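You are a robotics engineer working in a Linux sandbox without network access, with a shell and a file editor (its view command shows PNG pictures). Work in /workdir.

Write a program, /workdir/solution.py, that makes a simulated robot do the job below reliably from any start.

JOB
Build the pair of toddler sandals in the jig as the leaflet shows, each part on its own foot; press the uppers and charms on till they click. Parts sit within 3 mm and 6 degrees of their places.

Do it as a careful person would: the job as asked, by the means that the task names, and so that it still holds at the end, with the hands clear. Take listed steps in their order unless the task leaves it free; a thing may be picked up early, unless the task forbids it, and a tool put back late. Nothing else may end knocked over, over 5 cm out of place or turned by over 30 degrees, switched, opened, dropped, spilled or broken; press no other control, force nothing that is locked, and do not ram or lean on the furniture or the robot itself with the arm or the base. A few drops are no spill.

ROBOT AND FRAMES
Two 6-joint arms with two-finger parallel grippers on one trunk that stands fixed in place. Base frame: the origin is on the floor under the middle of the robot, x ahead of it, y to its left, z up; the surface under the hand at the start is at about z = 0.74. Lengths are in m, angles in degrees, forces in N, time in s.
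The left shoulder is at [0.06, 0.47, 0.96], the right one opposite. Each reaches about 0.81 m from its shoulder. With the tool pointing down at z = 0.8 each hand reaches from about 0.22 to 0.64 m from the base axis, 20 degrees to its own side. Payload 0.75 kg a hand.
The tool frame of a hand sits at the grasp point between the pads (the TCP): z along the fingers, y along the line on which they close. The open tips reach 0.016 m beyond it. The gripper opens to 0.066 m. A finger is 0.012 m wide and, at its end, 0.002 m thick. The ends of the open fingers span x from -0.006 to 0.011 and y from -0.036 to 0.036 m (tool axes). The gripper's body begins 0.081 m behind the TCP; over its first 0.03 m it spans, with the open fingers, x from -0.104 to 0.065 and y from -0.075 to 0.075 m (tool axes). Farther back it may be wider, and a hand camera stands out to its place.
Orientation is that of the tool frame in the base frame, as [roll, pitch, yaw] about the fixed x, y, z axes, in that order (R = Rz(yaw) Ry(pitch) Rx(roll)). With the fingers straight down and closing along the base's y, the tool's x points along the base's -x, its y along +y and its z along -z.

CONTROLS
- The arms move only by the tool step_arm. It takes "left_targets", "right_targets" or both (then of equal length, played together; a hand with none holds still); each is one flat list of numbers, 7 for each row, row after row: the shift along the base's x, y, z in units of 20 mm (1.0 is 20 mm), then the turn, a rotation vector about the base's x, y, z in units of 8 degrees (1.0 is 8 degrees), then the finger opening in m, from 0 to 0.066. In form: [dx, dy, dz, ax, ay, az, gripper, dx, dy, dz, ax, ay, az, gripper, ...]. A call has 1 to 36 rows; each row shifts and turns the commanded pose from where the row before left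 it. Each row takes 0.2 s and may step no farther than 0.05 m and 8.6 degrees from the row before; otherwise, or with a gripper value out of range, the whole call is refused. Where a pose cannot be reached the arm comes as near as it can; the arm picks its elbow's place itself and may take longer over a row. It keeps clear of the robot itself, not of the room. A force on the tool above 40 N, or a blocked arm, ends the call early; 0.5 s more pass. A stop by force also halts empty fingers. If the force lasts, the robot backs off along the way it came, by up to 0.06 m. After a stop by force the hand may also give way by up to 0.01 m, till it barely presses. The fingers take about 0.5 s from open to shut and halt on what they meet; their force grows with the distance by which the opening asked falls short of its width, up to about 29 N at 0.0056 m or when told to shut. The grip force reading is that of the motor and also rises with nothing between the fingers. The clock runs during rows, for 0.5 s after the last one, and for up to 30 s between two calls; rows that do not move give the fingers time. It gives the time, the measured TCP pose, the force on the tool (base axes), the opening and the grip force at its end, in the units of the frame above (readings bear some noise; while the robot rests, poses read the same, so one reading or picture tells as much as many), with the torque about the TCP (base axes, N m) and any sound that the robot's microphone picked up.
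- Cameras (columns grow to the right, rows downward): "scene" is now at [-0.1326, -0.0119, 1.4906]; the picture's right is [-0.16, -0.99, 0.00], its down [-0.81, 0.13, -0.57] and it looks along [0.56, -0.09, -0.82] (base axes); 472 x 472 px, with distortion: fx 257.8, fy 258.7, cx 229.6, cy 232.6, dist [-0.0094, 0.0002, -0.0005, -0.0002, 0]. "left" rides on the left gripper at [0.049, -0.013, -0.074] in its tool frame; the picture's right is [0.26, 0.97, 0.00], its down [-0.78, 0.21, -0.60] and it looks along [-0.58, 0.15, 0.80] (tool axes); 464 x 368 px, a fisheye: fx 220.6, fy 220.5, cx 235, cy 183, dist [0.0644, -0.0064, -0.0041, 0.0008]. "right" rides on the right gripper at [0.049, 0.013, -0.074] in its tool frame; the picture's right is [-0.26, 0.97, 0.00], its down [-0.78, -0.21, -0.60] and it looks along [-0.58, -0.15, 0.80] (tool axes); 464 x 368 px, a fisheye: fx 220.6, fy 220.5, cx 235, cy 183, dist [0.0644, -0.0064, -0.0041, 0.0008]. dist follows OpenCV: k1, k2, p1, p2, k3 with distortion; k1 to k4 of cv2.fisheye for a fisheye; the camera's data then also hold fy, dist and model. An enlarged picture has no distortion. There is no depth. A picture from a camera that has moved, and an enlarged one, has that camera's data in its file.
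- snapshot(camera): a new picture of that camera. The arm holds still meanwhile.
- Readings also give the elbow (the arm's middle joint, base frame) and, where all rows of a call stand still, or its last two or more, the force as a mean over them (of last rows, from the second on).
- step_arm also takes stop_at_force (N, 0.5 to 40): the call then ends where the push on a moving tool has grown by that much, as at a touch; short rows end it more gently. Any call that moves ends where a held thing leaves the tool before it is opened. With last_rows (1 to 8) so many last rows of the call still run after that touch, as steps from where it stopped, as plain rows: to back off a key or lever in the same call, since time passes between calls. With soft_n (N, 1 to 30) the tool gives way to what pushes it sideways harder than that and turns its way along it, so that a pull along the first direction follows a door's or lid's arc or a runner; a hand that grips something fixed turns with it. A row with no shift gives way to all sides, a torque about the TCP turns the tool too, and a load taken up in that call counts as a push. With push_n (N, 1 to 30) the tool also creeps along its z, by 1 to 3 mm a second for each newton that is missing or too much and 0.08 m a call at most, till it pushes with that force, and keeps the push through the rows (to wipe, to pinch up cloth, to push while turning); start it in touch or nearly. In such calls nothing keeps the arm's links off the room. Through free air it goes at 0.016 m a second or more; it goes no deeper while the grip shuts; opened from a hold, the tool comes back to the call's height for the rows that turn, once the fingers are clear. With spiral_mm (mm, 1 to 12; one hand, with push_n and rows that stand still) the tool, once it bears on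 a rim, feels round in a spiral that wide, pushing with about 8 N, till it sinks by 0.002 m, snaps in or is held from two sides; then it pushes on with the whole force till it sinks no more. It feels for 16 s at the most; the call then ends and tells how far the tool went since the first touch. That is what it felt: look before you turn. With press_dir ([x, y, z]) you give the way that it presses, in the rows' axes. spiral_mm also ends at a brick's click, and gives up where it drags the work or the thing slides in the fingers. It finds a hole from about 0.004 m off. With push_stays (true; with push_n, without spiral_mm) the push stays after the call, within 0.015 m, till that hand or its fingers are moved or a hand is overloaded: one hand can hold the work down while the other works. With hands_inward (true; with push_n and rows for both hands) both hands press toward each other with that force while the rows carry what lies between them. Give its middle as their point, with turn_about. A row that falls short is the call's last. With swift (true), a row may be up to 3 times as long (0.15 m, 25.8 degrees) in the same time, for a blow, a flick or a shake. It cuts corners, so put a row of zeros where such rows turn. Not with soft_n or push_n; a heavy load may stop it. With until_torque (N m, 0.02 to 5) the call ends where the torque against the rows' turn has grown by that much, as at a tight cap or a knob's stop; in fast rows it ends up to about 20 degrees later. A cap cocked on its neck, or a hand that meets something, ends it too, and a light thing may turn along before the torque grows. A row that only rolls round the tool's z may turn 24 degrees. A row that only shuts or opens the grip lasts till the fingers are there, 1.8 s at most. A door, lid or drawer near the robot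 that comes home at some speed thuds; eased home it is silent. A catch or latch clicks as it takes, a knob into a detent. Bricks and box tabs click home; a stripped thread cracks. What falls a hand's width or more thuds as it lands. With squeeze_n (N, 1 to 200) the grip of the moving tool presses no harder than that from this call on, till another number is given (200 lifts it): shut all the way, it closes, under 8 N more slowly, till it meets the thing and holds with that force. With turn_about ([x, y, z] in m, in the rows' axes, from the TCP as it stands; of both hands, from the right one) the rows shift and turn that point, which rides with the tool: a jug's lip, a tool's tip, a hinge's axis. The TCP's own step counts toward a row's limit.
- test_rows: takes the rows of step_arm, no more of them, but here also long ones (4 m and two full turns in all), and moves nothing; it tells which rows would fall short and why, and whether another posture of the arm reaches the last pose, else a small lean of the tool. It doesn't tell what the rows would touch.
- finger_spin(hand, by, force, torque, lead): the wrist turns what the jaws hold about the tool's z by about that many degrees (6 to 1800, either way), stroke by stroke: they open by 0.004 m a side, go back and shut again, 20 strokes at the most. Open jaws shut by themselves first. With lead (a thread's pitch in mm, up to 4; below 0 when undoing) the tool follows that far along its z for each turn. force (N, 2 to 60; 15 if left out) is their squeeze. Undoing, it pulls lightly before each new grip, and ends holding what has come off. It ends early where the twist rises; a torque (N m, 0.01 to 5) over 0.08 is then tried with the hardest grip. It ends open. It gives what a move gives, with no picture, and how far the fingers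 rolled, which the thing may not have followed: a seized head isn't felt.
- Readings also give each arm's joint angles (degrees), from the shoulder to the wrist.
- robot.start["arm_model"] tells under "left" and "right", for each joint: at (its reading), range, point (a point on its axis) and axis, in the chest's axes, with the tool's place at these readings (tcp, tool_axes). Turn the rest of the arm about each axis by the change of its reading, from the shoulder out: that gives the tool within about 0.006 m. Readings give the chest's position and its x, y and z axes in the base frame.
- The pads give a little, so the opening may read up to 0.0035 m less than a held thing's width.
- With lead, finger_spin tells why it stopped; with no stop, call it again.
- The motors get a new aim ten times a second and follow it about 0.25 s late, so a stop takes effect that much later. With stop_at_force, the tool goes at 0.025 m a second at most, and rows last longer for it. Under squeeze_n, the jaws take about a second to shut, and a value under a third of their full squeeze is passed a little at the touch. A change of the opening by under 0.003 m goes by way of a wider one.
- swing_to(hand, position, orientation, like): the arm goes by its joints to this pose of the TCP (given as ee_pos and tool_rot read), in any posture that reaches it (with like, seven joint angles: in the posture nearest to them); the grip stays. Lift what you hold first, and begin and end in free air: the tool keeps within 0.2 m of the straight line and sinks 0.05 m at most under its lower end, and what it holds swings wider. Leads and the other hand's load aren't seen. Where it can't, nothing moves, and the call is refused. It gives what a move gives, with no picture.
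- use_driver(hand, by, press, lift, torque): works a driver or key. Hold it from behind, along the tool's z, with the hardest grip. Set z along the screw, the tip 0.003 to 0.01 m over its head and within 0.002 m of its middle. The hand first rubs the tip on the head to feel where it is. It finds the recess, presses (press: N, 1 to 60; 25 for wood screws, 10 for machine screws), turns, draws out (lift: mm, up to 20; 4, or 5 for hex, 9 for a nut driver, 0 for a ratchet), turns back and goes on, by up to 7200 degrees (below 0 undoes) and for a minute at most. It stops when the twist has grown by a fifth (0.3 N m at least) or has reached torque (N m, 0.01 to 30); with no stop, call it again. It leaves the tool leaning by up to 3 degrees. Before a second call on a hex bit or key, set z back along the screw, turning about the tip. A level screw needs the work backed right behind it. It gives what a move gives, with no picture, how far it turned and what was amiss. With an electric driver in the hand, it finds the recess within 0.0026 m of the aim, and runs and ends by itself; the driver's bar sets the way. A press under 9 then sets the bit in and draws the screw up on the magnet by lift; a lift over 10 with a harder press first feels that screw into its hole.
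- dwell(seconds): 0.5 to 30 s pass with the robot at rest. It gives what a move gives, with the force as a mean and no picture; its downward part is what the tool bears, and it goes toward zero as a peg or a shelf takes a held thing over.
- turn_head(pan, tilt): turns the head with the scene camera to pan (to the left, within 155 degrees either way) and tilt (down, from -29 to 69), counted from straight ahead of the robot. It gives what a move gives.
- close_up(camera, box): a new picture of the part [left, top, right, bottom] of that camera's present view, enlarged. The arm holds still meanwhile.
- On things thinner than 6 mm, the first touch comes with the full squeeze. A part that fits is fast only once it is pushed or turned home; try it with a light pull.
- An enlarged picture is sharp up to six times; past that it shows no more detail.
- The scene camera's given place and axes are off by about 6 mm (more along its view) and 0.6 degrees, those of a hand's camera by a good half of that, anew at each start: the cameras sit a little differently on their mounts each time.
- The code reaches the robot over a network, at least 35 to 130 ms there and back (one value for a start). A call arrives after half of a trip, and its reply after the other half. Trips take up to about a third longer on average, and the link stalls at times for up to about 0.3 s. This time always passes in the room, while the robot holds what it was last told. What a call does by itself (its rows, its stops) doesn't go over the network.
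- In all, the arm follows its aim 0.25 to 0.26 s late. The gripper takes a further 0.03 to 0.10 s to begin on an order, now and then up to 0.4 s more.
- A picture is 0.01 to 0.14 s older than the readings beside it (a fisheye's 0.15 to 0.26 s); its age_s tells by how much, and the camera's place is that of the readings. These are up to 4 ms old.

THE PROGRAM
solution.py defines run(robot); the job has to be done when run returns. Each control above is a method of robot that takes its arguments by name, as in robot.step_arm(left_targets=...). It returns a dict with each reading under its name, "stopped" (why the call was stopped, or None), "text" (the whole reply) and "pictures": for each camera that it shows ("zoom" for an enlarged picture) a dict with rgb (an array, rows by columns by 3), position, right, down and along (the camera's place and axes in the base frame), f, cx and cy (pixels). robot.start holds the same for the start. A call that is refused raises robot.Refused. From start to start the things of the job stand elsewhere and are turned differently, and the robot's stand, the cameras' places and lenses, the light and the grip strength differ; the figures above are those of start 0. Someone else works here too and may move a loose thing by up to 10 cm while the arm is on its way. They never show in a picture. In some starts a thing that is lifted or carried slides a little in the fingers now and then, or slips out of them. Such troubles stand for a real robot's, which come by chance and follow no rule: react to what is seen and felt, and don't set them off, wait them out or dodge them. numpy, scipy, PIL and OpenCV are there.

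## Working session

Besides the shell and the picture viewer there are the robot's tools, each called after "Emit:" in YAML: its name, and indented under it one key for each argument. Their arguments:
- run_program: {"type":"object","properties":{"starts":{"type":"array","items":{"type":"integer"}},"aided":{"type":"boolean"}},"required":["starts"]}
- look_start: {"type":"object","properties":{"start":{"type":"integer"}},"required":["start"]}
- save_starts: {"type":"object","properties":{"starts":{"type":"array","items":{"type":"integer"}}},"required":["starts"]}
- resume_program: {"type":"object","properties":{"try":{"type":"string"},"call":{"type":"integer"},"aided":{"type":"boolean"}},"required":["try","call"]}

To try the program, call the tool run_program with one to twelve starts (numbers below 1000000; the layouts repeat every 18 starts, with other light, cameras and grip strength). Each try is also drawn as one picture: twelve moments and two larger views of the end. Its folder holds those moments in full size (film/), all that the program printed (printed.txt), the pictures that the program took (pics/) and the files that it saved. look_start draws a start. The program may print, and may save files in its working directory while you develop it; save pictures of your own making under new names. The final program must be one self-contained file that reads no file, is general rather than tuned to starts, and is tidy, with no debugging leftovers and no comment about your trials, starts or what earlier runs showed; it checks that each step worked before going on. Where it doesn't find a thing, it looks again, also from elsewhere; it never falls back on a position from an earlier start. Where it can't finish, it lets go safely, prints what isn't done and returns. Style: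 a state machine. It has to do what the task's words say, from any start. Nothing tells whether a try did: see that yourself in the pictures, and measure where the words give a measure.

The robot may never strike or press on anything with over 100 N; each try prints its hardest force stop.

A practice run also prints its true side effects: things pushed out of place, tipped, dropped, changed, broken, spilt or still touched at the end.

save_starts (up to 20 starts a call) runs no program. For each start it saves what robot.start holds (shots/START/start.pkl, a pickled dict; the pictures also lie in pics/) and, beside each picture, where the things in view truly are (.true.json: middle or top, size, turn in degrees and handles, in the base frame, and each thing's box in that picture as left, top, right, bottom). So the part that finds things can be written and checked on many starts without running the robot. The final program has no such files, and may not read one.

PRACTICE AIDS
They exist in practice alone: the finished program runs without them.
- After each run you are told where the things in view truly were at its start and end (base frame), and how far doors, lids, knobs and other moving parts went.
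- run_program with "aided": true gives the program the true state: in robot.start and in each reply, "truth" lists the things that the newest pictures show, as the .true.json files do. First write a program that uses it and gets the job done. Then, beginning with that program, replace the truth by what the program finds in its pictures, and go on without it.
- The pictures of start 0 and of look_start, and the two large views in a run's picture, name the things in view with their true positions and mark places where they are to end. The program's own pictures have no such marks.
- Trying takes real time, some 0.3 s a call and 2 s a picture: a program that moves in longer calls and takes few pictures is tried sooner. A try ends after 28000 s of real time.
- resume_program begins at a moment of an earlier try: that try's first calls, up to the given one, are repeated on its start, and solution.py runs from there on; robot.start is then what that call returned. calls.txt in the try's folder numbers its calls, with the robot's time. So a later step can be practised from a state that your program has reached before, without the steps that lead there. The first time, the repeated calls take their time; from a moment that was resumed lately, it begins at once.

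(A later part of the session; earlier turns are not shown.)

```bash
cd /workdir && cat src/80_plan.py
```

```text
# ---------------------------------------------------------------- room for the hand

def box_points(x, y, z, spacing):
    """Points (m) on the faces of a box given in mm."""
    grid = np.stack(np.meshgrid(*[np.linspace(a, b, int((b - a) / spacing) + 2) for a, b in (x, y, z)], indexing='ij'), -1)
    outer = np.ones(grid.shape[:3], bool)
    outer[1:-1, 1:-1, 1:-1] = False
    return grid[outer] * MM


# the gripper's rail, camera, bracket and wrist in the tool's axes
HAND_BODY = np.concatenate([box_points((-24, 22), (-75, 75), (-111, -80), 10), box_points((20, 66), (-32, 32), (-100, -60), 10),
                            box_points((-104, -24), (-30, 30), (-150, -106), 10), box_points((-35, 35), (-35, 35), (-235, -111), 20)])


def finger_points():
    """Points on the edges of one shut finger, closest at its tip."""
    sections = finger_sections(0)[0]
    back = np.r_[0:14:1.5, 14:40:2.5, 40:97:5]
    rings = np.array([[np.interp(back, sections[0, 0, 2] - sections[:, 0, 2], sections[:, k, i]) for i in range(3)] for k in range(4)])
    return np.concatenate([subdivide(corners, 6) for corners in rings.transpose(2, 0, 1)]) * MM


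FINGER = finger_points()


def fingers_at(opening):
    one = FINGER + (0, opening / 2, 0)
    return np.r_[one, one * (1, -1, 1)]


class Terrain:
    """The height of everything round the table, in cells of a millimetre, also grown by some margins."""

    CORNER, CELLS = np.array([-0.1, -1.0]), (1200, 2000)
    MARGINS = (1, 2, 3, 5)

    def __init__(self, bench, without=None):
        height = np.full(self.CELLS, TABLE, np.float32)
        for part in bench.known():
            if part is not without:
                points = apply(part.T, part.mesh.cloud(0.7 * MM)[0])
                np.maximum.at(height, self.cells(points), points[:, 2])
        for outline, top in bench.furniture():
            cv2.fillConvexPoly(height, np.array(self.cells(outline)[::-1], np.int32).T.copy(), top)
        self.height = {r: cv2.dilate(height, cv2.getStructuringElement(cv2.MORPH_ELLIPSE, (2 * r + 1,) * 2)) for r in self.MARGINS}
        self.height[12] = cv2.dilate(height, np.ones((21, 21), np.uint8))

    def cells(self, points):
        index = np.clip(((points[..., :2] - self.CORNER) / MM).astype(int), 0, np.subtract(self.CELLS, 1))
        return index[..., 0], index[..., 1]

    def under(self, points, margin=1):
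        return self.height[margin][self.cells(points)]

    def headroom(self, points, margin):
        return (points[..., 2] - self.under(points, margin)).min(-1)

    def finger_room(self, tool, opening):
        """The margin (mm) that the fingers keep at a pose and on their way straight down to it."""
        points = apply(tool, fingers_at(opening))
        return max([0] + [r for r in self.MARGINS if self.headroom(points, r) > 0.3 * MM])

    def body_room(self, side, tool):
        """How far the gripper's body and the forearm stay above things."""
        q = joints_at(side, tool)
        elbow = SHOULDER * (1, side, 1) + UPPER_ARM * (turn('z', -side * q[0]) @ turn('y', q[1] + CRANK))[:, 2]
        axis = np.linspace(tool[:3, 3] - HAND * tool[:3, 2], elbow, 12)[:-3]
        forearm = (axis[:, None] + ring(oval((0, 0), 0.04, n=8), -0.035)).reshape(-1, 3)
        return self.headroom(np.r_[apply(tool, HAND_BODY), forearm], 12)


# ---------------------------------------------------------------- grasps

LEANS = (-30, -15, 0, 12, 22, 30, 36, 42)  # of the tool about its closing line; above zero the camera gets overhead
LOWEST = np.array([-168, -90, 27, -150, 14, -170])
HIGHEST = np.array([168, 67, 150, 150, 118, 170])


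def pinch(middle, angle, lean, tip):
    """The tool's pose with its fingertips either side of a point, closing in some direction, their ends at a height."""
    R = turn('z', angle - 90) @ turn('y', 180 + lean)
    points = FINGER @ R.T
    points = points[points[:, 2] < points[:, 2].min() + 0.004]
    touch = points.mean(0) - R[:, 1] * (points.mean(0) @ R[:, 1])
    return pose((middle[0] - touch[0], middle[1] - touch[1], tip - points[:, 2].min()), R)


class Grasp:
    """The tool's pose in a part's axes, and the part's width between the fingers."""

    def __init__(self, T, width, cost=0.0):
        self.T, self.width, self.cost = T, width, cost

    def fouls(self, mesh):
        """Tells whether the fingers would meet the part anywhere but near their tips."""
        x, y, z = (apply(inverse(self.T), mesh.cloud(1.5 * MM)[0]) / MM).T
        sections = np.reshape(S['finger'], (-1, 5))[::-1]
        back, front, inner, outer = (np.interp(z, sections[:, 0], column) for column in sections.T[1:])
        out = np.abs(y) - self.width / MM / 2
        return ((z < 16.5) & (x > back - 1) & (x < front + 1) & (out > inner + 0.8 - np.clip(4 - z, 0, 15) / 10) & (out < outer + 6)).any()


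def span(points, through, angle, low, high):
    """The middle and the width of what two fingertips meet of some points along a line, between two heights."""
    R = turn('z', angle)[:2, :2]
    along, aside = ((points[:, :2] - through) @ R).T
    along = along[(np.abs(aside) < 0.005) & (points[:, 2] > low) & (points[:, 2] < high)]
    if not len(along):
        return through, 0.0
    return through + R[:, 0] * (along.max() + along.min()) / 2, along.max() - along.min()


def grip_lines(kind):
    """Lines along which the fingers may close: a point (mm), a direction, the tips' height (mm) and a cost."""
    if kind in SOLES:  # a sole tends to slide in the grip towards its waist
        return [(-2, -27, 2, 1.5, 0), (-2, -23, 2, 1.5, 0.5), (-2, -19, 2, 1.5, 1.5), (-2, -37, 2, 1.5, 1.5), (-2, -58, 0, 1.5, 4)]
    if kind in CUSHIONS:  # near its long axis an oval tends to turn in the grip
        return [(0, 0, angle, 3.8, 0.6 * abs(np.sin(np.radians(angle)))) for angle in range(0, 180, 15)]
    if kind in UPPERS:
        return [{'toe cap': (0, -3.6, 3, 2, 0), 'heel cup': (0, -2, 0, 6, 0), 'strap': (0, 0, -4, 2, 0)}[kind]]
    # a charm lies stillest between the fingers where it is narrowest
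    mesh = mesh_for(kind, 'L')
    middle = mesh.middle[:2] * (kind == 'heart')
    angles = np.arange(0, 180, 6)
    widths = np.array([span(mesh.cloud(0.7 * MM)[0], middle, angle, 0, 1)[1] for angle in angles])
    return [(*(middle / MM), angle, 1.5, 1.5 * (width - widths.min()) / MM) for angle, width in zip(angles, widths)]


@lru_cache(maxsize=None)
def grasps_for(kind, foot):
    """An upper may also be taken with one finger higher than the other, which gives the arm more reach."""
    mesh, mirror = mesh_for(kind, foot), 1 if foot == 'L' else -1
    grasps, leans = [], (22, 28, 34) if kind in CUSHIONS else LEANS
    for roll in (0, -9, 9) if kind in UPPERS else (0,):
        rolled = pose(R=turn('y', roll))
        points = apply(rolled, mesh.cloud(0.7 * MM)[0])
        for x, y, angle, tip, cost in grip_lines(kind):
            tip = (tip + 0.5 * abs(roll)) * MM
            middle, width = span(points, np.array([x * mirror, y]) * MM, angle * mirror, tip, tip + 6 * MM)
            grasps += [Grasp(inverse(rolled) @ pinch(middle, angle * mirror + about, lean, tip), width,
                             cost + 0.8 * abs(roll) + ((lean - 26) / 22) ** 2) for about in (0, 180) for lean in leans]
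    return [grasp for grasp in grasps if grasp.width < WIDEST - 0.004 and not grasp.fouls(mesh)]


def strain(side, tools):
    """The cost of the arm's posture at some poses and just above them; infinite where it can't get there."""
    cost = 0
    for rise in (0, HOVER):
        raised = tools.copy()
        raised[..., 2, 3] += rise
        q = joints_at(side, raised)
        room = np.minimum(q - LOWEST, HIGHEST - q)
        cost = cost + np.where((room > 0).all(-1), (np.clip(1 - room / (15, 15, 25, 60, 20, 15), 0, 1) ** 2).sum(-1), np.inf)
    return cost


class Leg:
    """One carrying of a part: by which arm, in which grasp, with which openings and to where."""

    def __init__(self, arm, grasp, wide, ajar, goal, final):
        self.arm, self.grasp, self.wide, self.ajar, self.goal, self.final = arm, grasp, wide, ajar, goal, final
        self.failures = 0

    def upright(self):
        return tilt_of(self.goal) < 1


def clearance_cost(terrain, arm, tool, width, slack):
    """The cost of a tight fit of the hand at a pose, and the best opening there."""
    body = terrain.body_room(arm.side, tool)
    if not (body > 0.006 and arm.reaches(tool)):
        return np.inf, 0
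    options = [(min(terrain.finger_room(tool, opening), (opening - width) / 2 / MM + slack), opening)
               for opening in np.minimum(width + np.array([5, 7, 10]) * MM, WIDEST)]
    room, opening = max(options)
    return (np.inf if room < 1 else 10 / room ** 2) + max(0, 1 - body / 0.025) * 2, opening


def resting_places(bench, terrain, part):
    """Poses on free table at which a part can be set down on its way."""
    grid = np.mgrid[0.25:0.62:0.015, -0.54:0.55:0.015].reshape(2, -1).T
    hull = cv2.convexHull(np.float32(part.mesh.vertices[:, :2]))[:, 0]
    outline = ring(cv2.approxPolyDP(hull, 0.001, True)[:, 0], 0) - part.mesh.middle * (1, 1, 0)
    outline = np.concatenate([subdivide(outline, 3) * k for k in (1, 0.6, 0.2)]) + UP * (TABLE + 0.001)
    places = []
    for yaw in np.arange(0, KINDS[part.kind][1], 20 if part.mesh.radius > 0.03 else 45):
        R = turn('z', yaw)
        points = outline @ R.T + ring(grid, 0)[:, None]
        free = grid[(terrain.headroom(points, 12) > 0) & (depth_inside(bench.table, points[..., :2]).min(1) > 0.02)]
        _, first = np.unique(np.round(free / np.where(np.abs(free[:, 1:]) < 0.25, 0.04, 0.1)), axis=0, return_index=True)
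        places += [lying(part.mesh, xy, R) for xy in free[first]]
    return np.array(places).reshape(-1, 4, 4)


class Route:
    """The cheapest way to bring a part to one of some poses, with rests on the table where one grasp won't do.

    Holds are pairs of an arm and a grasp. Room for the hand is checked only where a cheap route needs it."""

    REST = 6

    def __init__(self, bench, arms, part, held=None):
        """`held` is the hold in which the part is already, if it is in a hand."""
        self.bench, self.part = bench, part
        self.holds = [(arm, grasp) for arm in arms for grasp in grasps_for(*part.shape)] + [held] * bool(held)
        self.terrain = Terrain(bench, without=part)
        self.places = np.concatenate([[part.T], bench.seats(part)])
        self.ends = len(self.places)
        self.cost, self.openings, self.screened = self.price(self.places), {}, set()
        for shunned_arm, shunned_grasp in part.shunned:
            self.cost[[arm is shunned_arm and gap(grasp.T, shunned_grasp.T)[1] < 20 for arm, grasp in self.holds], 1:] += 9
        if held:
            self.cost[:-1, 0], self.cost[-1, 0] = np.inf, 0
            self.openings[len(self.holds) - 1, 0] = WIDEST

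    def price(self, places):
        tools = np.array([grasp.T for _, grasp in self.holds])[:, None]
        sides = np.array([arm.side for arm, _ in self.holds])
        cost = np.zeros((len(tools), len(places)), np.float32)
        for chunk in np.array_split(np.arange(len(tools)), 1 + cost.size // 50000):
            for side in np.unique(sides[chunk]):
                rows = chunk[sides[chunk] == side]
                cost[rows] = strain(side, places @ tools[rows])
        return cost + np.float32([[grasp.cost / 2 + 0.5] for _, grasp in self.holds])

    def check(self, hold, place):
        arm, grasp = self.holds[hold]
        if hold not in self.screened and place >= self.ends:
            self.screened.add(hold)
            points = apply(grasp.T, HAND_BODY[::7]) @ self.places[self.ends:, :3, :3].transpose(0, 2, 1) + self.places[self.ends:, None, :3, 3]
            self.cost[hold, self.ends:][self.terrain.headroom(points, 12) < 0.006] = np.inf
        extra, self.openings[hold, place] = clearance_cost(self.terrain, arm, self.places[place] @ grasp.T, grasp.width,
                                                           2 if 0 < place < self.ends else 0)
        self.cost[hold, place] += extra - 0.5

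    def cheapest(self, most_rests):
        """The cost of the best route as far as it is known, and its steps as pairs of a hold and a place."""
        cost, ends = self.cost, self.ends
        to_go, onward = [cost[:, 1:ends].min(1)], []
        for _ in range(most_rests):
            onward.append(cost[:, ends:] + to_go[-1][:, None])
            to_go.append((cost[:, ends:] + onward[-1].min(0)).min(1) + self.REST)
        totals = np.array(to_go) + cost[:, 0]
        rests, hold = np.unravel_index(totals.argmin(), totals.shape)
        steps = [(hold, 0)]
        for ahead in onward[:rests][::-1]:
            place = (cost[hold, ends:] + ahead.min(0)).argmin()
            steps += [(hold, ends + place), (ahead[:, place].argmin(), ends + place)]
            hold = steps[-1][0]
        return totals.min(), steps + [(hold, 1 + cost[hold, 1:ends].argmin())]

    def settle(self, most_rests):
        for attempt in range(400):
            total, steps = self.cheapest(most_rests)
            if not np.isfinite(total):
                break
            for step in steps:
                if step not in self.openings:
                    self.check(*step)
            checked = sum(self.cost[step] for step in steps) + self.REST * (len(steps) // 2 - 1)
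            if checked < total + 0.02 * attempt + 0.01:
                return checked, steps
        return np.inf, None

    def first_leg(self):
        for step in zip(*np.nonzero(np.isfinite(self.cost))):
            if step[1] == 0 and step not in self.openings:
                self.check(*step)
        best = self.settle(0)
        if best[0] > self.REST + 2:
            rests = resting_places(self.bench, self.terrain, self.part)
            self.places, self.cost = np.concatenate([self.places, rests]), np.c_[self.cost, self.price(rests)]
            for most_rests in (1, 2) if len(rests) else ():
                if best[0] > self.REST * most_rests + 2:
                    best = min(best, self.settle(most_rests), key=lambda route: route[0])
        steps = best[1]
        if steps is None:
            return None
        (hold, _), (_, place) = steps[:2]
        leg = Leg(*self.holds[hold], self.openings[steps[0]], self.openings[steps[1]], self.places[place], place < self.ends)
        leg.total, leg.route = best[0], [(self.holds[h][0].hand, round(np.degrees(np.arcsin(self.holds[h][1].T[2, 0]))), round(float(self.cost[h, p]), 1), np.round(self.places[p][:2, 3], 2).tolist(), round(self.holds[h][1].width / MM)) for h, p in steps]  #LOG
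        return leg


def plan_righting(bench, arms, part):
    """A leg that lays a fallen part on free table, turned as near upright as the hand can lean."""
    terrain, mesh = Terrain(bench, without=part), part.mesh
    points = apply(part.T, mesh.cloud(0.7 * MM)[0])
    low, tall = points[:, 2].min(), np.ptp(points[:, 2])
    options = []
    for angle, tip in product(range(0, 360, 10), {low + max(1.5 * MM, share * tall - 4 * MM) for share in (0.25, 0.5)}):
        middle, width = span(points, part.middle()[:2], angle, tip, tip + 8 * MM)
        for lean, then in product((-42, -30, -15, 0, 15, 30, 42), repeat=2):
            swung = turn('z', angle - 90) @ turn('y', then - lean) @ turn('z', 90 - angle)
            tilt = tilt_of(swung @ part.T[:3, :3])
            if 0 < width < WIDEST - 0.004 and tilt < max(tilt_of(part.T) - 45, 20):
                cost = tilt / 10 + (abs(lean) + abs(then)) / 60 + width / 0.01 + abs(tip + 4 * MM - low - tall / 2) / 0.01
                options.append((cost, pinch(middle, angle, lean, tip), width, swung))
    spots = np.unique(np.round(resting_places(bench, terrain, part)[:, :2] @ np.r_[mesh.middle, 1], 3), axis=0)
    for _, tool, width, swung in sorted(options, key=lambda option: option[0]) if len(spots) else ():
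        grasp = Grasp(inverse(part.T) @ tool, width)
        for arm in arms:
            if np.isfinite(strain(arm.side, tool)) and not grasp.fouls(mesh):
                cost, wide = clearance_cost(terrain, arm, tool, width, 0)
                leg = np.isfinite(cost) and lay_down(terrain, arm, part, grasp, wide, swung, spots)
                if leg:
                    return leg
    return None


def lay_down(terrain, arm, part, grasp, wide, swung, spots):
    """The leg that ends with a part swung round on one of some spots, where the hand could also take it up as before."""
    goals, befores = (np.array([lying(part.mesh, xy, turn('z', yaw) @ R) for xy in spots for yaw in range(0, 360, 30)])
                      for R in (swung @ part.T[:3, :3], part.T[:3, :3]))
    goals[:, 2, 3] += max(0, TABLE + MM - apply(goals[0] @ grasp.T, fingers_at(grasp.width))[:, 2].min())
    cost = strain(arm.side, goals @ grasp.T) + np.minimum(strain(arm.side, befores @ grasp.T), 5)
    for k in np.argsort(cost)[:min(40, np.isfinite(cost).sum())]:
        extra, ajar = clearance_cost(terrain, arm, goals[k] @ grasp.T, grasp.width, 0)
        if extra < 2.5:
            leg = Leg(arm, grasp, wide, ajar, goals[k], False)
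            leg.route = ['righting', arm.hand, round(tilt_of(part.T)), round(tilt_of(goals[k])), goals[k][:2, 3], cost[k], grasp.width]  #LOG
            return leg
    return None


# ---------------------------------------------------------------- touches

TOUCHING = 0.01  # the opening at which the fingertips touch a thing
TWISTING = {'ball cushion': 0.018, 'heel cushion': 0.014}  # and that at which they turn a cushion in its hole
TWIST_FORCE = 10


def plan_touch(bench, arms, spots, moves=lambda arm: [np.eye(4)], best_lean=26, opening=TOUCHING):
    """An arm, a pose of its fingertips on one of some spots, and one of the moves that it may make from there.

    `spots` are pairs of a point and a cost; `moves` gives them for an arm, and the one that leads most to it is best."""
    terrain, options, first = Terrain(bench), [], spots[0][0]
    poses = [(pinch(spot, angle, lean, spot[2]), cost + ((lean - best_lean) / 30) ** 2)
             for spot, cost in spots for angle in range(0, 360, 20) for lean in LEANS]
    tools, costs = map(np.array, zip(*poses))
    for arm in arms:
        inward = (SHOULDER * (1, arm.side, 1) - first) * (1, 1, 0)
        for move in moves(arm):
            gain = (apply(move, first) - first) @ inward / np.linalg.norm(inward)
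            cost = costs + strain(arm.side, tools) + strain(arm.side, move @ tools) - 40 * gain
            options += [(c, arm, tool, move) for c, tool in zip(cost, tools) if np.isfinite(c)]
    for _, arm, tool, move in sorted(options, key=lambda option: option[0]):
        way = [blend(tool, move @ tool, share) for share in (0, 0.3, 0.6, 1)]
        if (terrain.headroom(apply(tool, fingers_at(opening)), 3) > -MM
                and all(terrain.body_room(arm.side, T) > 0.008 and arm.reaches(T) for T in way)):
            return arm, tool, move
    return None


def plan_drag(bench, arms, part):
    """A touch that draws a flat part over free table towards an arm."""
    others = Terrain(bench, without=part)
    outline = apply(part.T, part.mesh.cloud(8 * MM)[0]) * (1, 1, 0) + UP * (TABLE + MM)

    def pulls(arm):
        inward = (SHOULDER * (1, arm.side, 1) - part.middle()) * (1, 1, 0)
        for veer, length in product(range(-60, 61, 20), (0.04, 0.07, 0.1)):
            pull = turn('z', veer) @ inward * length / np.linalg.norm(inward)
            swept = np.concatenate([outline + share * pull for share in (0.3, 0.6, 1)])
            if others.headroom(swept, 12) > 0 and depth_inside(bench.table, swept[:, :2]).min() > 0.01:
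                yield pose(pull)

    along = (6, 62, -10, -30, -72) if part.kind in SOLES else (0,)
    return plan_touch(bench, arms, [(apply(part.T, np.array([0, y, THICK]) * MM), abs(y) / 60) for y in along], pulls)
```

```bash
cd /workdir && cat src/70_arm.py src/60_bench.py | cut -c1-200
```

```text
# ---------------------------------------------------------------- one arm

WIDEST = 0.066
HOVER = 0.06  # the height from which a hand comes straight down to a thing
SAG = np.array([0, 1.6, 0.64, 0.5, 0.45, 0])  # degrees by which gravity pulls each joint off its command
FRICTION = np.array([0.33, 0.42, 0.37, 0.1, 0.07, 0.15])  # degrees by which each joint trails its command
SHOULDER_FRICTION = 0.38  # what the shoulder's load adds to that
STIFFNESS = np.array([200, 270, 230, 60, 120, 25])  # N m to the radian
# what the readings don't tell: the joints' zeros, the arm's stand, the tool's seat and an error that varies with posture
DRIFT = spread(0.9, 0.9, 0.25, 0.25)
UNKNOWNS = np.r_[np.full(6, 1.2), spread(6, 3, 0.15, 0.15), spread(1, 1, 0.3, 0.3), DRIFT]


def read_pose(reply, hand):
    return pose(reply[hand + '_ee_pos'], Rotation.from_euler('xyz', reply[hand + '_tool_rot'], degrees=True).as_matrix())


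class Mishap(Exception):
    """A move ended early: the hand met something or lost its load."""


class OutOfReach(Mishap):
    """A move asks for a pose that the arm can't take."""


class Ear:
    """Keeps count of the snaps that hold. A pop is a snap that comes undone."""

    def __init__(self):
        self.holding, self.clicked = 0, False

    def listen(self, reply):
        for sound in re.findall('snap|click|pop', str(reply.get('heard'))):
            self.holding += -1 if sound == 'pop' else 1
            self.clicked |= sound != 'pop'
        return reply


class Arm:
    """Moves a hand to true poses. Each picture of its camera teaches it how far its readings are off."""

    def __init__(self, robot, hand, ear):
        self.robot, self.hand, self.side, self.ear = robot, hand, SIDES[hand], ear
        self.take(robot.start)
        self.opening = WIDEST
        self.command = read_pose(robot.start, hand)
        self.gain = None
        self.stated_mount = inverse(self.command) @ Picture(robot.start['pictures'][hand]).stated
        self.mount = pose((0.0485, -0.0129 * self.side, -0.074), turn('z', 90 - 14.85 * self.side) @ turn('x', -36.65))
        self.errors, self.covariance, self.looked_at = np.zeros(24), np.diag(UNKNOWNS ** 2), self.q
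        self.lag = np.zeros(6)
        self.held, self.hold, self.hold_doubt, self.parked = None, None, None, False

    def take(self, reply):
        self.reply = self.ear.listen(reply)
        self.q = np.delete(reply[self.hand + '_joint angles'], 2)
        self.read(read_pose(reply, self.hand))
        self.width = reply[self.hand + '_width']
        self.force = np.array(reply[self.hand + '_wrist_force'])

    def read(self, T):
        """Works out the joints' readings from the tool's, which are finer."""
        q = joints_at(self.side, T)
        self.q = q if np.isfinite(q).all() else self.q

    # -- where the tool truly is

    def _memory(self, q):
        return np.exp(-np.sum(((q - self.looked_at) / 35) ** 2))

    def true_at(self, q, errors=None):
        e = self.errors if errors is None else errors
        return twist(e[6:12]) @ tool_at(self.side, q + e[:6]) @ twist(e[12:18] + self._memory(q) * e[18:])

    def tool(self):
        return self.true_at(self.q)

    def joints_for(self, T):
        """The readings at which the tool is truly at T."""
        e = self.errors
        q = self.looked_at
        for _ in range(3):
            q = joints_at(self.side, inverse(twist(e[6:12])) @ T @ inverse(twist(e[12:18] + self._memory(q) * e[18:]))) - e[:6]
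        return q

    def reaches(self, T):
        """Tells whether the tool can get to a pose and rise from it."""
        return all(leeway(self.joints_for(above(T, height))) > 2.5 for height in (0, HOVER))

    def expect(self):
        """Carries the estimate over to the present posture; gives the tool's pose, its slopes and its covariance."""
        keep = np.r_[np.ones(18), np.full(6, self._memory(self.q))]
        self.errors, self.looked_at = self.errors * keep, self.q
        self.covariance = self.covariance * np.outer(keep, keep)
        self.covariance[18:, 18:] += np.diag(DRIFT ** 2) * (1.1 - keep[-1] ** 2)
        T = self.tool()
        slopes = np.array([untwist(inverse(T) @ self.true_at(self.q, self.errors + 1e-5 * d)) / 1e-5 for d in np.eye(24)]).T
        return T, slopes, slopes @ self.covariance @ slopes.T

    def learn(self, expected, seen, covariance):
        T, slopes, before = expected
        gain = self.covariance @ slopes.T @ np.linalg.inv(before)
        self.errors = self.errors + gain @ untwist(inverse(T) @ seen)
        self.covariance = self.covariance - gain @ (before - covariance) @ gain.T
        self.errors[18:] += untwist(inverse(self.tool()) @ seen)

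    # -- its camera

    def snapshot(self):
        time.sleep(0.5)  # a picture is older than the readings
        data = self.ear.listen(self.robot.snapshot(camera=self.hand))['pictures'][self.hand]
        if self.gain is None:
            self.gain = wood_gain(data['rgb'])
        picture = Picture(data, self.gain)
        picture.mount = self.mount
        self.read(picture.stated @ inverse(self.stated_mount))
        MOVES.append(dict(hand=self.hand, late=self.q))  #LOG
        return picture

    def zoom(self, view, eye, point, half):
        """An enlarged picture of what lies within `half` of a point, taken where `view` was."""
        side = min(half * view.sharpness(eye, point), view.size[1] / 2 - 1)
        centre = np.clip(view.where(eye, point), side, view.size - side)
        reply = self.ear.listen(self.robot.close_up(camera=self.hand, box=np.r_[centre - side, centre + side].tolist()))
        picture = Picture(reply['pictures']['zoom'], view.gain)
        picture.mount = self.mount @ inverse(view.stated) @ picture.stated
        return picture

    def fingers(self):
        return Body(fingers_mesh(self.width), np.eye(4), carried=True, mute=True)

    def calibrate(self):
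        """Finds how the camera sits on the hand, from the fingers at two openings."""
        camera, doubt = self.mount, np.diag(spread(3, 3, 0.3, 0.3) ** 2)
        for opening in (WIDEST, 0.012):
            self.grip(opening)
            picture = self.snapshot()
            picture.mount = np.eye(4)
            fingers = Body(fingers_mesh(self.width), np.eye(4))
            camera, doubt = fit([picture], camera, doubt, [fingers], (16, 10, 6, 4, 2.5), spacing=3)
            print('calibrate', self.hand, self.width, fingers.support, untwist(inverse(self.mount) @ camera) * [1e3, 1e3, 1e3, 57.3, 57.3, 57.3])  #LOG
        self.mount = camera

    # -- moving

    def swing(self, T):
        """Goes to a pose by the robot's own means, which also sets the command to a known value."""
        angles = Rotation.from_matrix(T[:3, :3]).as_euler('xyz', degrees=True)
        self.take(self.robot.swing_to(hand=self.hand, position=T[:3, 3].tolist(), orientation=angles.tolist(),
                                      like=np.insert(joints_at(self.side, T), 2, 0).tolist()))
        self.command = T

    def send(self, commands, swift=False, **options):
        """Steps the command through some poses."""
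        if not np.isfinite(commands).all():
            raise OutOfReach('a pose is out of reach')
        rows, scale = [], 3 if swift else 1
        for T in commands:
            distance, angle = gap(self.command, T)
            n = int(max(distance / 0.048, angle / 8.3) / scale) + 1
            spin = np.degrees(Rotation.from_matrix(T[:3, :3] @ self.command[:3, :3].T).as_rotvec())
            rows += [np.r_[(T[:3, 3] - self.command[:3, 3]) / 0.02 / n, spin / 8 / n, self.opening]] * n
            self.command = T
        if swift:
            options['swift'] = True
        for first in range(0, len(rows), 36):
            self.take(self.robot.step_arm(**{self.hand + '_targets': np.ravel(rows[first:first + 36]).tolist()}, **options))
            short = any('out of reach' in key for key in self.reply)
            if self.reply['stopped'] or short:  # the robot has then changed its command
                self.command = tool_at(self.side, self.command_for(self.q, 0))
                raise Mishap(self.reply['stopped']) if self.reply['stopped'] else OutOfReach('the arm fell short')

    def command_for(self, q, way):
        """The command that brings the joints to q when they get there in the given directions."""
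        pull = levers(q)
        friction = FRICTION + SHOULDER_FRICTION * np.abs(pull) * (np.arange(6) == 1)
        return q - SAG * pull + way * friction + self.lag

    def follow(self, path, swift=False):
        """Goes through some sets of joint readings, and ends on a command that lets no joint creep on."""
        steps = np.diff([self.q, *path], axis=0)
        if not (leeway(path[-1]) > 0.7 and np.abs(steps).max() < 90):
            raise OutOfReach('a joint would pass its end')
        ways = np.clip(steps / 0.03, -1, 1)
        start = self.q  #LOG
        commands = [tool_at(self.side, self.command_for(q, way)) for q, way in zip(path, ways)]
        self.send(commands + commands[-1:] * 3 + [tool_at(self.side, self.command_for(path[-1], 0))], swift)
        MOVES.append(dict(hand=self.hand, start=start, path=np.array(path), ways=ways, end=self.q, force=self.force, lag=self.lag, t=self.reply['time']))  #LOG

    def line(self, T, step=0.012):
        """Takes the tool straight to a pose, slowing down at the end."""
        start = self.tool()
        distance, angle = gap(start, T)
        n = int(max(distance / step, angle / 6)) + 2
        shares = np.linspace(0, 1, n + 1)[1:]
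        self.follow([self.joints_for(blend(start, T, s)) for s in (shares + np.sin(shares * np.pi / 2)) / 2])

    def miss(self, T, height_counts=0.5):
        """How far the tool is off a pose; a degree counts as a millimetre."""
        tool = self.tool()
        return np.linalg.norm(np.r_[(T - tool)[:3, 3] * (1, 1, height_counts), gap(T, tool)[1] * MM])

    def settle(self, T, tolerance, height_counts=0.5):
        """Goes to a pose in free air, and corrects what the joints' friction leaves of the way."""
        self.line(T)
        misses = [self.miss(T) / MM]  #LOG
        for slack in (1, 1.3, 1.6, 2):
            if self.miss(T, height_counts) < slack * tolerance:
                break
            self.lag = np.clip(self.lag + 0.4 * (self.joints_for(T) - self.q), -0.25, 0.25)
            self.line(T)
            misses.append(self.miss(T) / MM)  #LOG
        print('      settle', np.array(misses))  #LOG

    def over(self, T):
        """How far the tool is above a pose."""
        return (self.tool() - T)[2, 3]

    def lower(self, T, stride):
        """Goes down to a pose a stride at a time, and ends early where the tool doesn't follow."""
        start = self.over(T)
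        for height in np.linspace(start, 0, int(max(start, 0) / stride) + 2)[1:]:
            self.line(above(T, height), step=0.004)
            if self.over(T) > height + 0.003:
                break

    def rise(self, height):
        self.line(above(self.tool(), height), step=0.015)

    def bearing(self, q, force, way=None):
        """The command at which the tool bears straight down with about this force on what it touches at the readings q."""
        torque = np.degrees(jacobian(self.side, q)[2]) * -force
        way = np.clip(torque, -1, 1) if way is None else way
        return tool_at(self.side, self.command_for(q, way) + np.degrees(torque / STIFFNESS))

    def press(self, force):
        T = self.bearing(self.q, force)
        self.send([blend(self.command, T, 0.5), T, T])

    def rub(self, poses, force, until=None):
        """Draws the tool through some poses, bearing on what it touches, at most till a test holds."""
        path = [self.q] + [self.joints_for(T) for T in poses]
        commands = [self.bearing(q, force, np.clip((q - before) / 0.03, -1, 1)) for before, q in zip(path, path[1:])]
        stretch = 6 if until else len(commands)
        for first in range(0, len(commands), stretch):
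            self.send(commands[first:first + stretch])
            if until and until():
                break

    def wiggle(self, centre, radius, force, until=None):
        """Feels round a pose, at the tool's present height, in a spiral out and in again."""
        t = np.linspace(0, 1, 36)
        spiral = radius * np.sin(np.pi * t) * np.array([np.cos(7 * np.pi * t), np.sin(7 * np.pi * t), 0 * t])
        self.rub([shifted(centre, shift + UP * self.over(centre)) for shift in spiral.T], force, until)

    def grip(self, opening):
        self.opening = float(np.clip(opening, 0, WIDEST))
        self.send([self.command])


# ---------------------------------------------------------------- the bench and what lies on it

# the leaflet's steps in their order, and its charms: the foot and the upper that each one goes on
STEPS = ('outsole', 'midsole', 'ball cushion', 'heel cushion', 'footbed', 'toe cap', 'heel cup', 'strap')
CHARM_PLACES = {'clover': ('L', 'toe cap'), 'star': ('L', 'strap'), 'flower': ('R', 'toe cap'), 'heart': ('R', 'strap')}
SEARCH_ORDER = (('grey', ('jig',)), ('navy', ('toe cap', 'heel cup')), ('orange', ('strap',)), ('teal', ('footbed',)),
                ('cyan', UPPERS), ('brown', ('outsole',)), ('white', ('midsole',)), ('yellow', ('ball cushion', 'star')),
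                ('purple', ('heel cushion',)), ('green', ('clover',)), ('pink', ('flower',)), ('red', ('heart',)))
CONFUSABLE = ({'teal', 'cyan'}, {'brown', 'orange'}, {'orange', 'red'}, {'red', 'pink'})


class Part:
    """A thing of the job. T is its pose in the room, or None while that is not known."""

    def __init__(self, kind, foot):
        self.kind, self.foot = kind, foot
        self.shape = (kind, foot if foot in feet_of(kind) else 'L')
        self.mesh = mesh_for(*self.shape)
        self.name = kind if kind == 'jig' else {'L': 'left ', 'R': 'right '}[foot] + kind
        self.colours = {KINDS[kind][0], 'cyan'} if kind in UPPERS else {KINDS[kind][0]}
        self.small = self.mesh.radius < SMALL
        self.T, self.state, self.support = None, 'loose', 0.0
        self.examined = False  # a hand's camera has told its foot and its lie
        self.fallen = False  # it may lie in any way and on anything
        self.askew = False  # it doesn't lie level
        self.last_seen = None
        self.tries = self.misses = self.faults = 0
        self.shunned = []  # the holds in which it wouldn't stay or go home

    def middle(self):
        return apply(self.T, self.mesh.middle)

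    def doubt(self, in_focus):
        """How far a new picture may correct its pose."""
        if self.kind == 'jig':
            return None
        yaw = np.degrees(1 / (self.mesh.radius / MM))
        if self.state == 'placed':
            return flat_doubt(self.T, 1.5, 2 * yaw, 1.5, yaw) if in_focus else flat_doubt(self.T, 0.4, 0.4 * yaw)
        if in_focus:
            return flat_doubt(self.T, 3, 3 * yaw, 3, 2 * yaw) if self.askew else flat_doubt(self.T, 3, 3 * yaw)
        return flat_doubt(self.T, 1, yaw)


class Bench:
    """The table as the scene camera shows it."""

    def __init__(self, robot):
        self.robot = robot
        self.jig = Part('jig', 'L')
        self.parts = [Part(kind, foot) for kind in STEPS for foot in 'LR']
        self.parts += [Part(kind, foot) for kind, (foot, _) in CHARM_PLACES.items()]
        self.table = self.leaflet = None

    def part(self, kind, foot):
        return next(p for p in self.parts if (p.kind, p.foot) == (kind, foot))

    def known(self):
        return [p for p in [self.jig] + self.parts if p.T is not None and p.state != 'held']

    def fastened(self):
        return [p for p in self.parts if p.state == 'placed' and p.kind in CLICKING]

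    def screens(self, point, reach, without=None):
        """Bodies for the known things round a point, to tell what they hide."""
        return [Body(p.mesh, p.T, mute=True) for p in self.known()
                if p is not without and np.linalg.norm(p.middle() - point) < p.mesh.radius + reach]

    def furniture(self):
        """Outlines and heights of the robot's own stand and of the leaflet."""
        blocks = [(np.array([(-0.1, -1), (0.18, -1), (0.18, 1), (-0.1, 1)]), 0.83)]
        blocks += [(oval((SHOULDER[0], SHOULDER[1] * side), 0.11), 1.05) for side in SIDES.values()]
        if self.leaflet is not None:
            a, b = self.leaflet
            along = (a - b) / np.linalg.norm(a - b)
            back = np.array([along[1], -along[0]])
            a, b = a + 0.012 * along - 0.008 * back, b - 0.012 * along - 0.008 * back
            blocks.append((np.array([a, b, b + 0.17 * back, a + 0.17 * back]), TABLE + 0.33))
        return blocks

    def seat(self, part):
        """Where a part belongs, given where the things that bear it are."""
        if part.kind in CHARMS:
            upper = self.part(CHARM_PLACES[part.kind][1], part.foot)
            return upper.T @ pose(UP * S[upper.kind + ' stud'][2] * MM)
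        mirror = np.array([1 if part.foot == 'L' else -1, 1, 1]) * MM
        if part.kind == 'outsole':
            _, _, thick, foot_x, foot_y, _ = S['jig']
            return self.jig.T @ pose(mirror * (-foot_x, foot_y, thick))
        xy = {'ball cushion': S['ball hole'], 'heel cushion': S['heel hole'], 'toe cap': S['toe cap stud'],
              'strap': S['strap stud'], 'heel cup': pegs()[2].mean(0)}.get(part.kind, (0, 0))
        sole = 'footbed' if part.kind in UPPERS else 'outsole' if part.kind == 'midsole' else 'midsole'
        return self.part(sole, part.foot).T @ pose(mirror * (*xy[:2], 0 if part.kind in CUSHIONS else THICK))

    def seats(self, part):
        """All poses at which a part may be let go over its seat. A cushion falls the rest of the way into its hole."""
        fall = 5.4 * MM if part.kind in CUSHIONS else 0
        return np.array([self.seat(part) @ flat(0, 0, fall, yaw) for yaw in range(0, 360, KINDS[part.kind][1])])

    def seat_near(self, part, T):
        return min((self.seat(part) @ flat(0, 0, 0, yaw) for yaw in range(0, 360, KINDS[part.kind][1])), key=lambda seat: gap(seat, T)[1])

    def overview(self, pan, tilt):
        """Turns the head and finds the table and the leaflet."""
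        self.robot.turn_head(pan=pan, tilt=tilt)
        self.view = Picture(self.robot.snapshot(camera='scene')['pictures']['scene'])
        self.eye, self.view.mount = self.view.stated, np.eye(4)
        self.table, self.leaflet = find_furniture(self.view, self.eye)

    def zoom(self, point, half):
        """An enlarged picture of what lies within `half` of a point."""
        side = half * self.view.sharpness(self.eye, point)
        centre = np.clip(self.view.where(self.eye, point), side, self.view.size - side)
        reply = self.robot.close_up(camera='scene', box=np.r_[centre - side, centre + side].tolist())
        picture = Picture(reply['pictures']['zoom'], self.view.gain)
        picture.mount = inverse(self.view.stated) @ picture.stated
        return picture

    def on_table(self, picture, eye):
        """The pixels that show the table's top or what lies on it, without the leaflet."""
        pixels = np.mgrid[:picture.size[1], :picture.size[0]][::-1].transpose(1, 2, 0)
        xy = picture.ground(eye, pixels[::4, ::4], TABLE + 0.005)[..., :2]
        inside = depth_inside(self.table, xy) > 0.008
        if self.leaflet is not None:
            inside &= depth_inside(np.r_[self.leaflet, self.leaflet[::-1] * 2 - (eye @ picture.mount)[:2, 3]], xy) < -0.015
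        return cv2.resize(inside.astype(np.uint8), tuple(picture.size), interpolation=cv2.INTER_NEAREST) > 0

    def tiles(self, which=slice(None)):
        """Enlarged pictures that cover the table, each with the spot in its middle."""
        along = np.linspace(self.table[:, 1].min() + 0.17, self.table[:, 1].max() - 0.17, 4)
        spots = [np.array([self.table[:, 0].mean() - 0.06, y, TABLE]) for y in along[which]]
        return [(self.zoom(spot, 0.26), spot) for spot in spots]

    def refresh(self, tiles):
        """Searches for the loose parts that are missing or no longer where they were."""
        for part in self.known():
            if part.state == 'loose' and part is not self.jig:
                tile, _ = min(tiles, key=lambda tile: abs(tile[1][1] - part.middle()[1]))
                body = Body(part.mesh, part.T, part.doubt(True))
                fit([tile], self.eye, None, [body, *self.screens(body.middle(), 0.1, part)], (5, 3, 2.5), spacing=3)
                print('      refresh', part.name, round(body.support, 2), body.seen, np.round((body.T - part.T)[:2, 3] / MM, 1))  #LOG
                if body.support < 0.5:
                    part.T = None
        self.search([p for p in self.parts if p.T is None], tiles)

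    def traces(self, picture, eye, part):
        """Points at which a picture shows a colour of a part where nothing known has it; the largest patches first."""
        mask = np.zeros(picture.size[::-1], bool)
        for colour in part.colours:
            alike = {colour}.union(*(pair for pair in CONFUSABLE if colour in pair))
            bodies = [Body(p.mesh, p.T) for p in self.known() if p.colours & alike]
            mask |= (picture.colour_map(COLOUR[colour]) > 0.5) & ~outline_mask(picture, eye, bodies, 4)
        mask = cv2.morphologyEx((mask & self.on_table(picture, eye)).astype(np.uint8), cv2.MORPH_OPEN, np.ones((3, 3), np.uint8))
        scale = part.mesh.radius * picture.sharpness(eye, picture.ground(eye, picture.centre, TABLE))
        return [picture.ground(eye, pixel, TABLE + part.mesh.middle[2]) for pixel in blobs(mask, 0.05 * scale ** 2)[:2]]

    def search(self, wanted, tiles):
        """Looks for some parts that lie upright on the table; gives the pictures in which it found them."""
        for part in wanted:
            part.T, part.examined, part.askew = None, False, False
        bodies = [Body(p.mesh, p.T, mute=True) for p in self.known()]
        free = [self.on_table(tile, self.eye) & ~outline_mask(tile, self.eye, bodies, 2) for tile, _ in tiles]
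        sightings, pictures = [], []
        for colour, kinds in SEARCH_ORDER:
            parts = [p for p in wanted if p.kind in kinds]
            shapes = list(dict.fromkeys(p.shape for p in parts))
            for (tile, spot), unexplained in zip(tiles, free):
                mask = tile.colour_map(COLOUR[colour]) > 0.5
                for _ in range(6):
                    if sum(any(seen[s].score > 0.75 for s in shapes if s in seen) for seen in sightings) >= len(parts):
                        break
                    radius = min(p.mesh.radius for p in parts)
                    scale = radius * tile.sharpness(self.eye, spot)
                    found = blobs(mask & unexplained, 0.12 * scale ** 2)
                    if not found:
                        break
                    mask &= cv2.circle(np.ones(mask.shape, np.uint8), tuple(map(int, found[0])), int(scale / 2), 0, -1) > 0
                    point = tile.ground(self.eye, found[0], TABLE + parts[0].mesh.middle[2])
                    picture = self.zoom(point, max(0.15, 1.5 * radius))
                    matches = self.matches(picture, shapes, point, 0.01 + 0.7 * radius, bodies)
                    if matches:
                        best = max(matches.values(), key=lambda body: body.score)
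                        bodies.append(Body(best.mesh, best.T, mute=True))
                        sightings.append(matches)
                        pictures.append(picture)
                        for (other, _), pixels in zip(tiles, free):
                            pixels &= ~outline_mask(other, self.eye, [best], 3)
        scores = np.array([[seen[p.shape].score if p.shape in seen else 0 for seen in sightings] for p in wanted], ndmin=2)
        for i, j in zip(*linear_sum_assignment(scores, maximize=True)):
            if scores[i, j] > 0.75 * wanted[i].fallen:
                wanted[i].T = sightings[j][wanted[i].shape].T
        self.sightings = sightings  #LOG
        return pictures

    def matches(self, picture, shapes, point, span, bodies):
        """Those of some shapes that fit the picture near a point, other than where something known lies."""
        near = [b for b in bodies if np.linalg.norm(b.middle() - point) < b.mesh.radius + 2 * span + 0.06]
        found = {shape: identify(picture, self.eye, *shape, point, span, near) for shape in shapes}
        return {shape: body for shape, body in found.items() if body and body.score > 0.5
                and all(np.linalg.norm(body.middle() - b.middle()) > 0.4 * min(b.mesh.radius, body.mesh.radius) for b in near)}

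    def calibrate(self, pictures, reaches):
        """Sets the scene camera so that the parts, whose sizes are known, all lie on the table."""
        parts = self.known()
        poses = [flat(*p.T[:2, 3], TABLE, yaw_of(p.T)) for p in parts]
        bodies = [Body(p.mesh, T, flat_doubt(T, 20, 3)) for p, T in zip(parts, poses)]
        self.eye, _ = fit(pictures, self.eye, spread(4, 6, 0.6, 0.6), bodies, reaches, spacing=6)
        for part, body in zip(parts, bodies):
            part.T = body.T
        self.table, self.leaflet = find_furniture(self.view, self.eye)
        return bodies

    def survey(self, pan, tilt):
        """Finds the table, the jig and the parts with the head turned one way; tells whether the jig is in view."""
        self.overview(pan, tilt)
        if self.table is None:
            return False
        pictures = self.search([self.jig], self.tiles(slice(1, 3))) or self.search([self.jig], self.tiles())
        if self.jig.T is None:
            return False
        self.calibrate(pictures, (12, 8, 5, 3, 2.5))
        pictures = self.search(self.parts, self.tiles())
        self.calibrate(pictures[::2], (4, 3, 2.5, 2.5))
        return True
```

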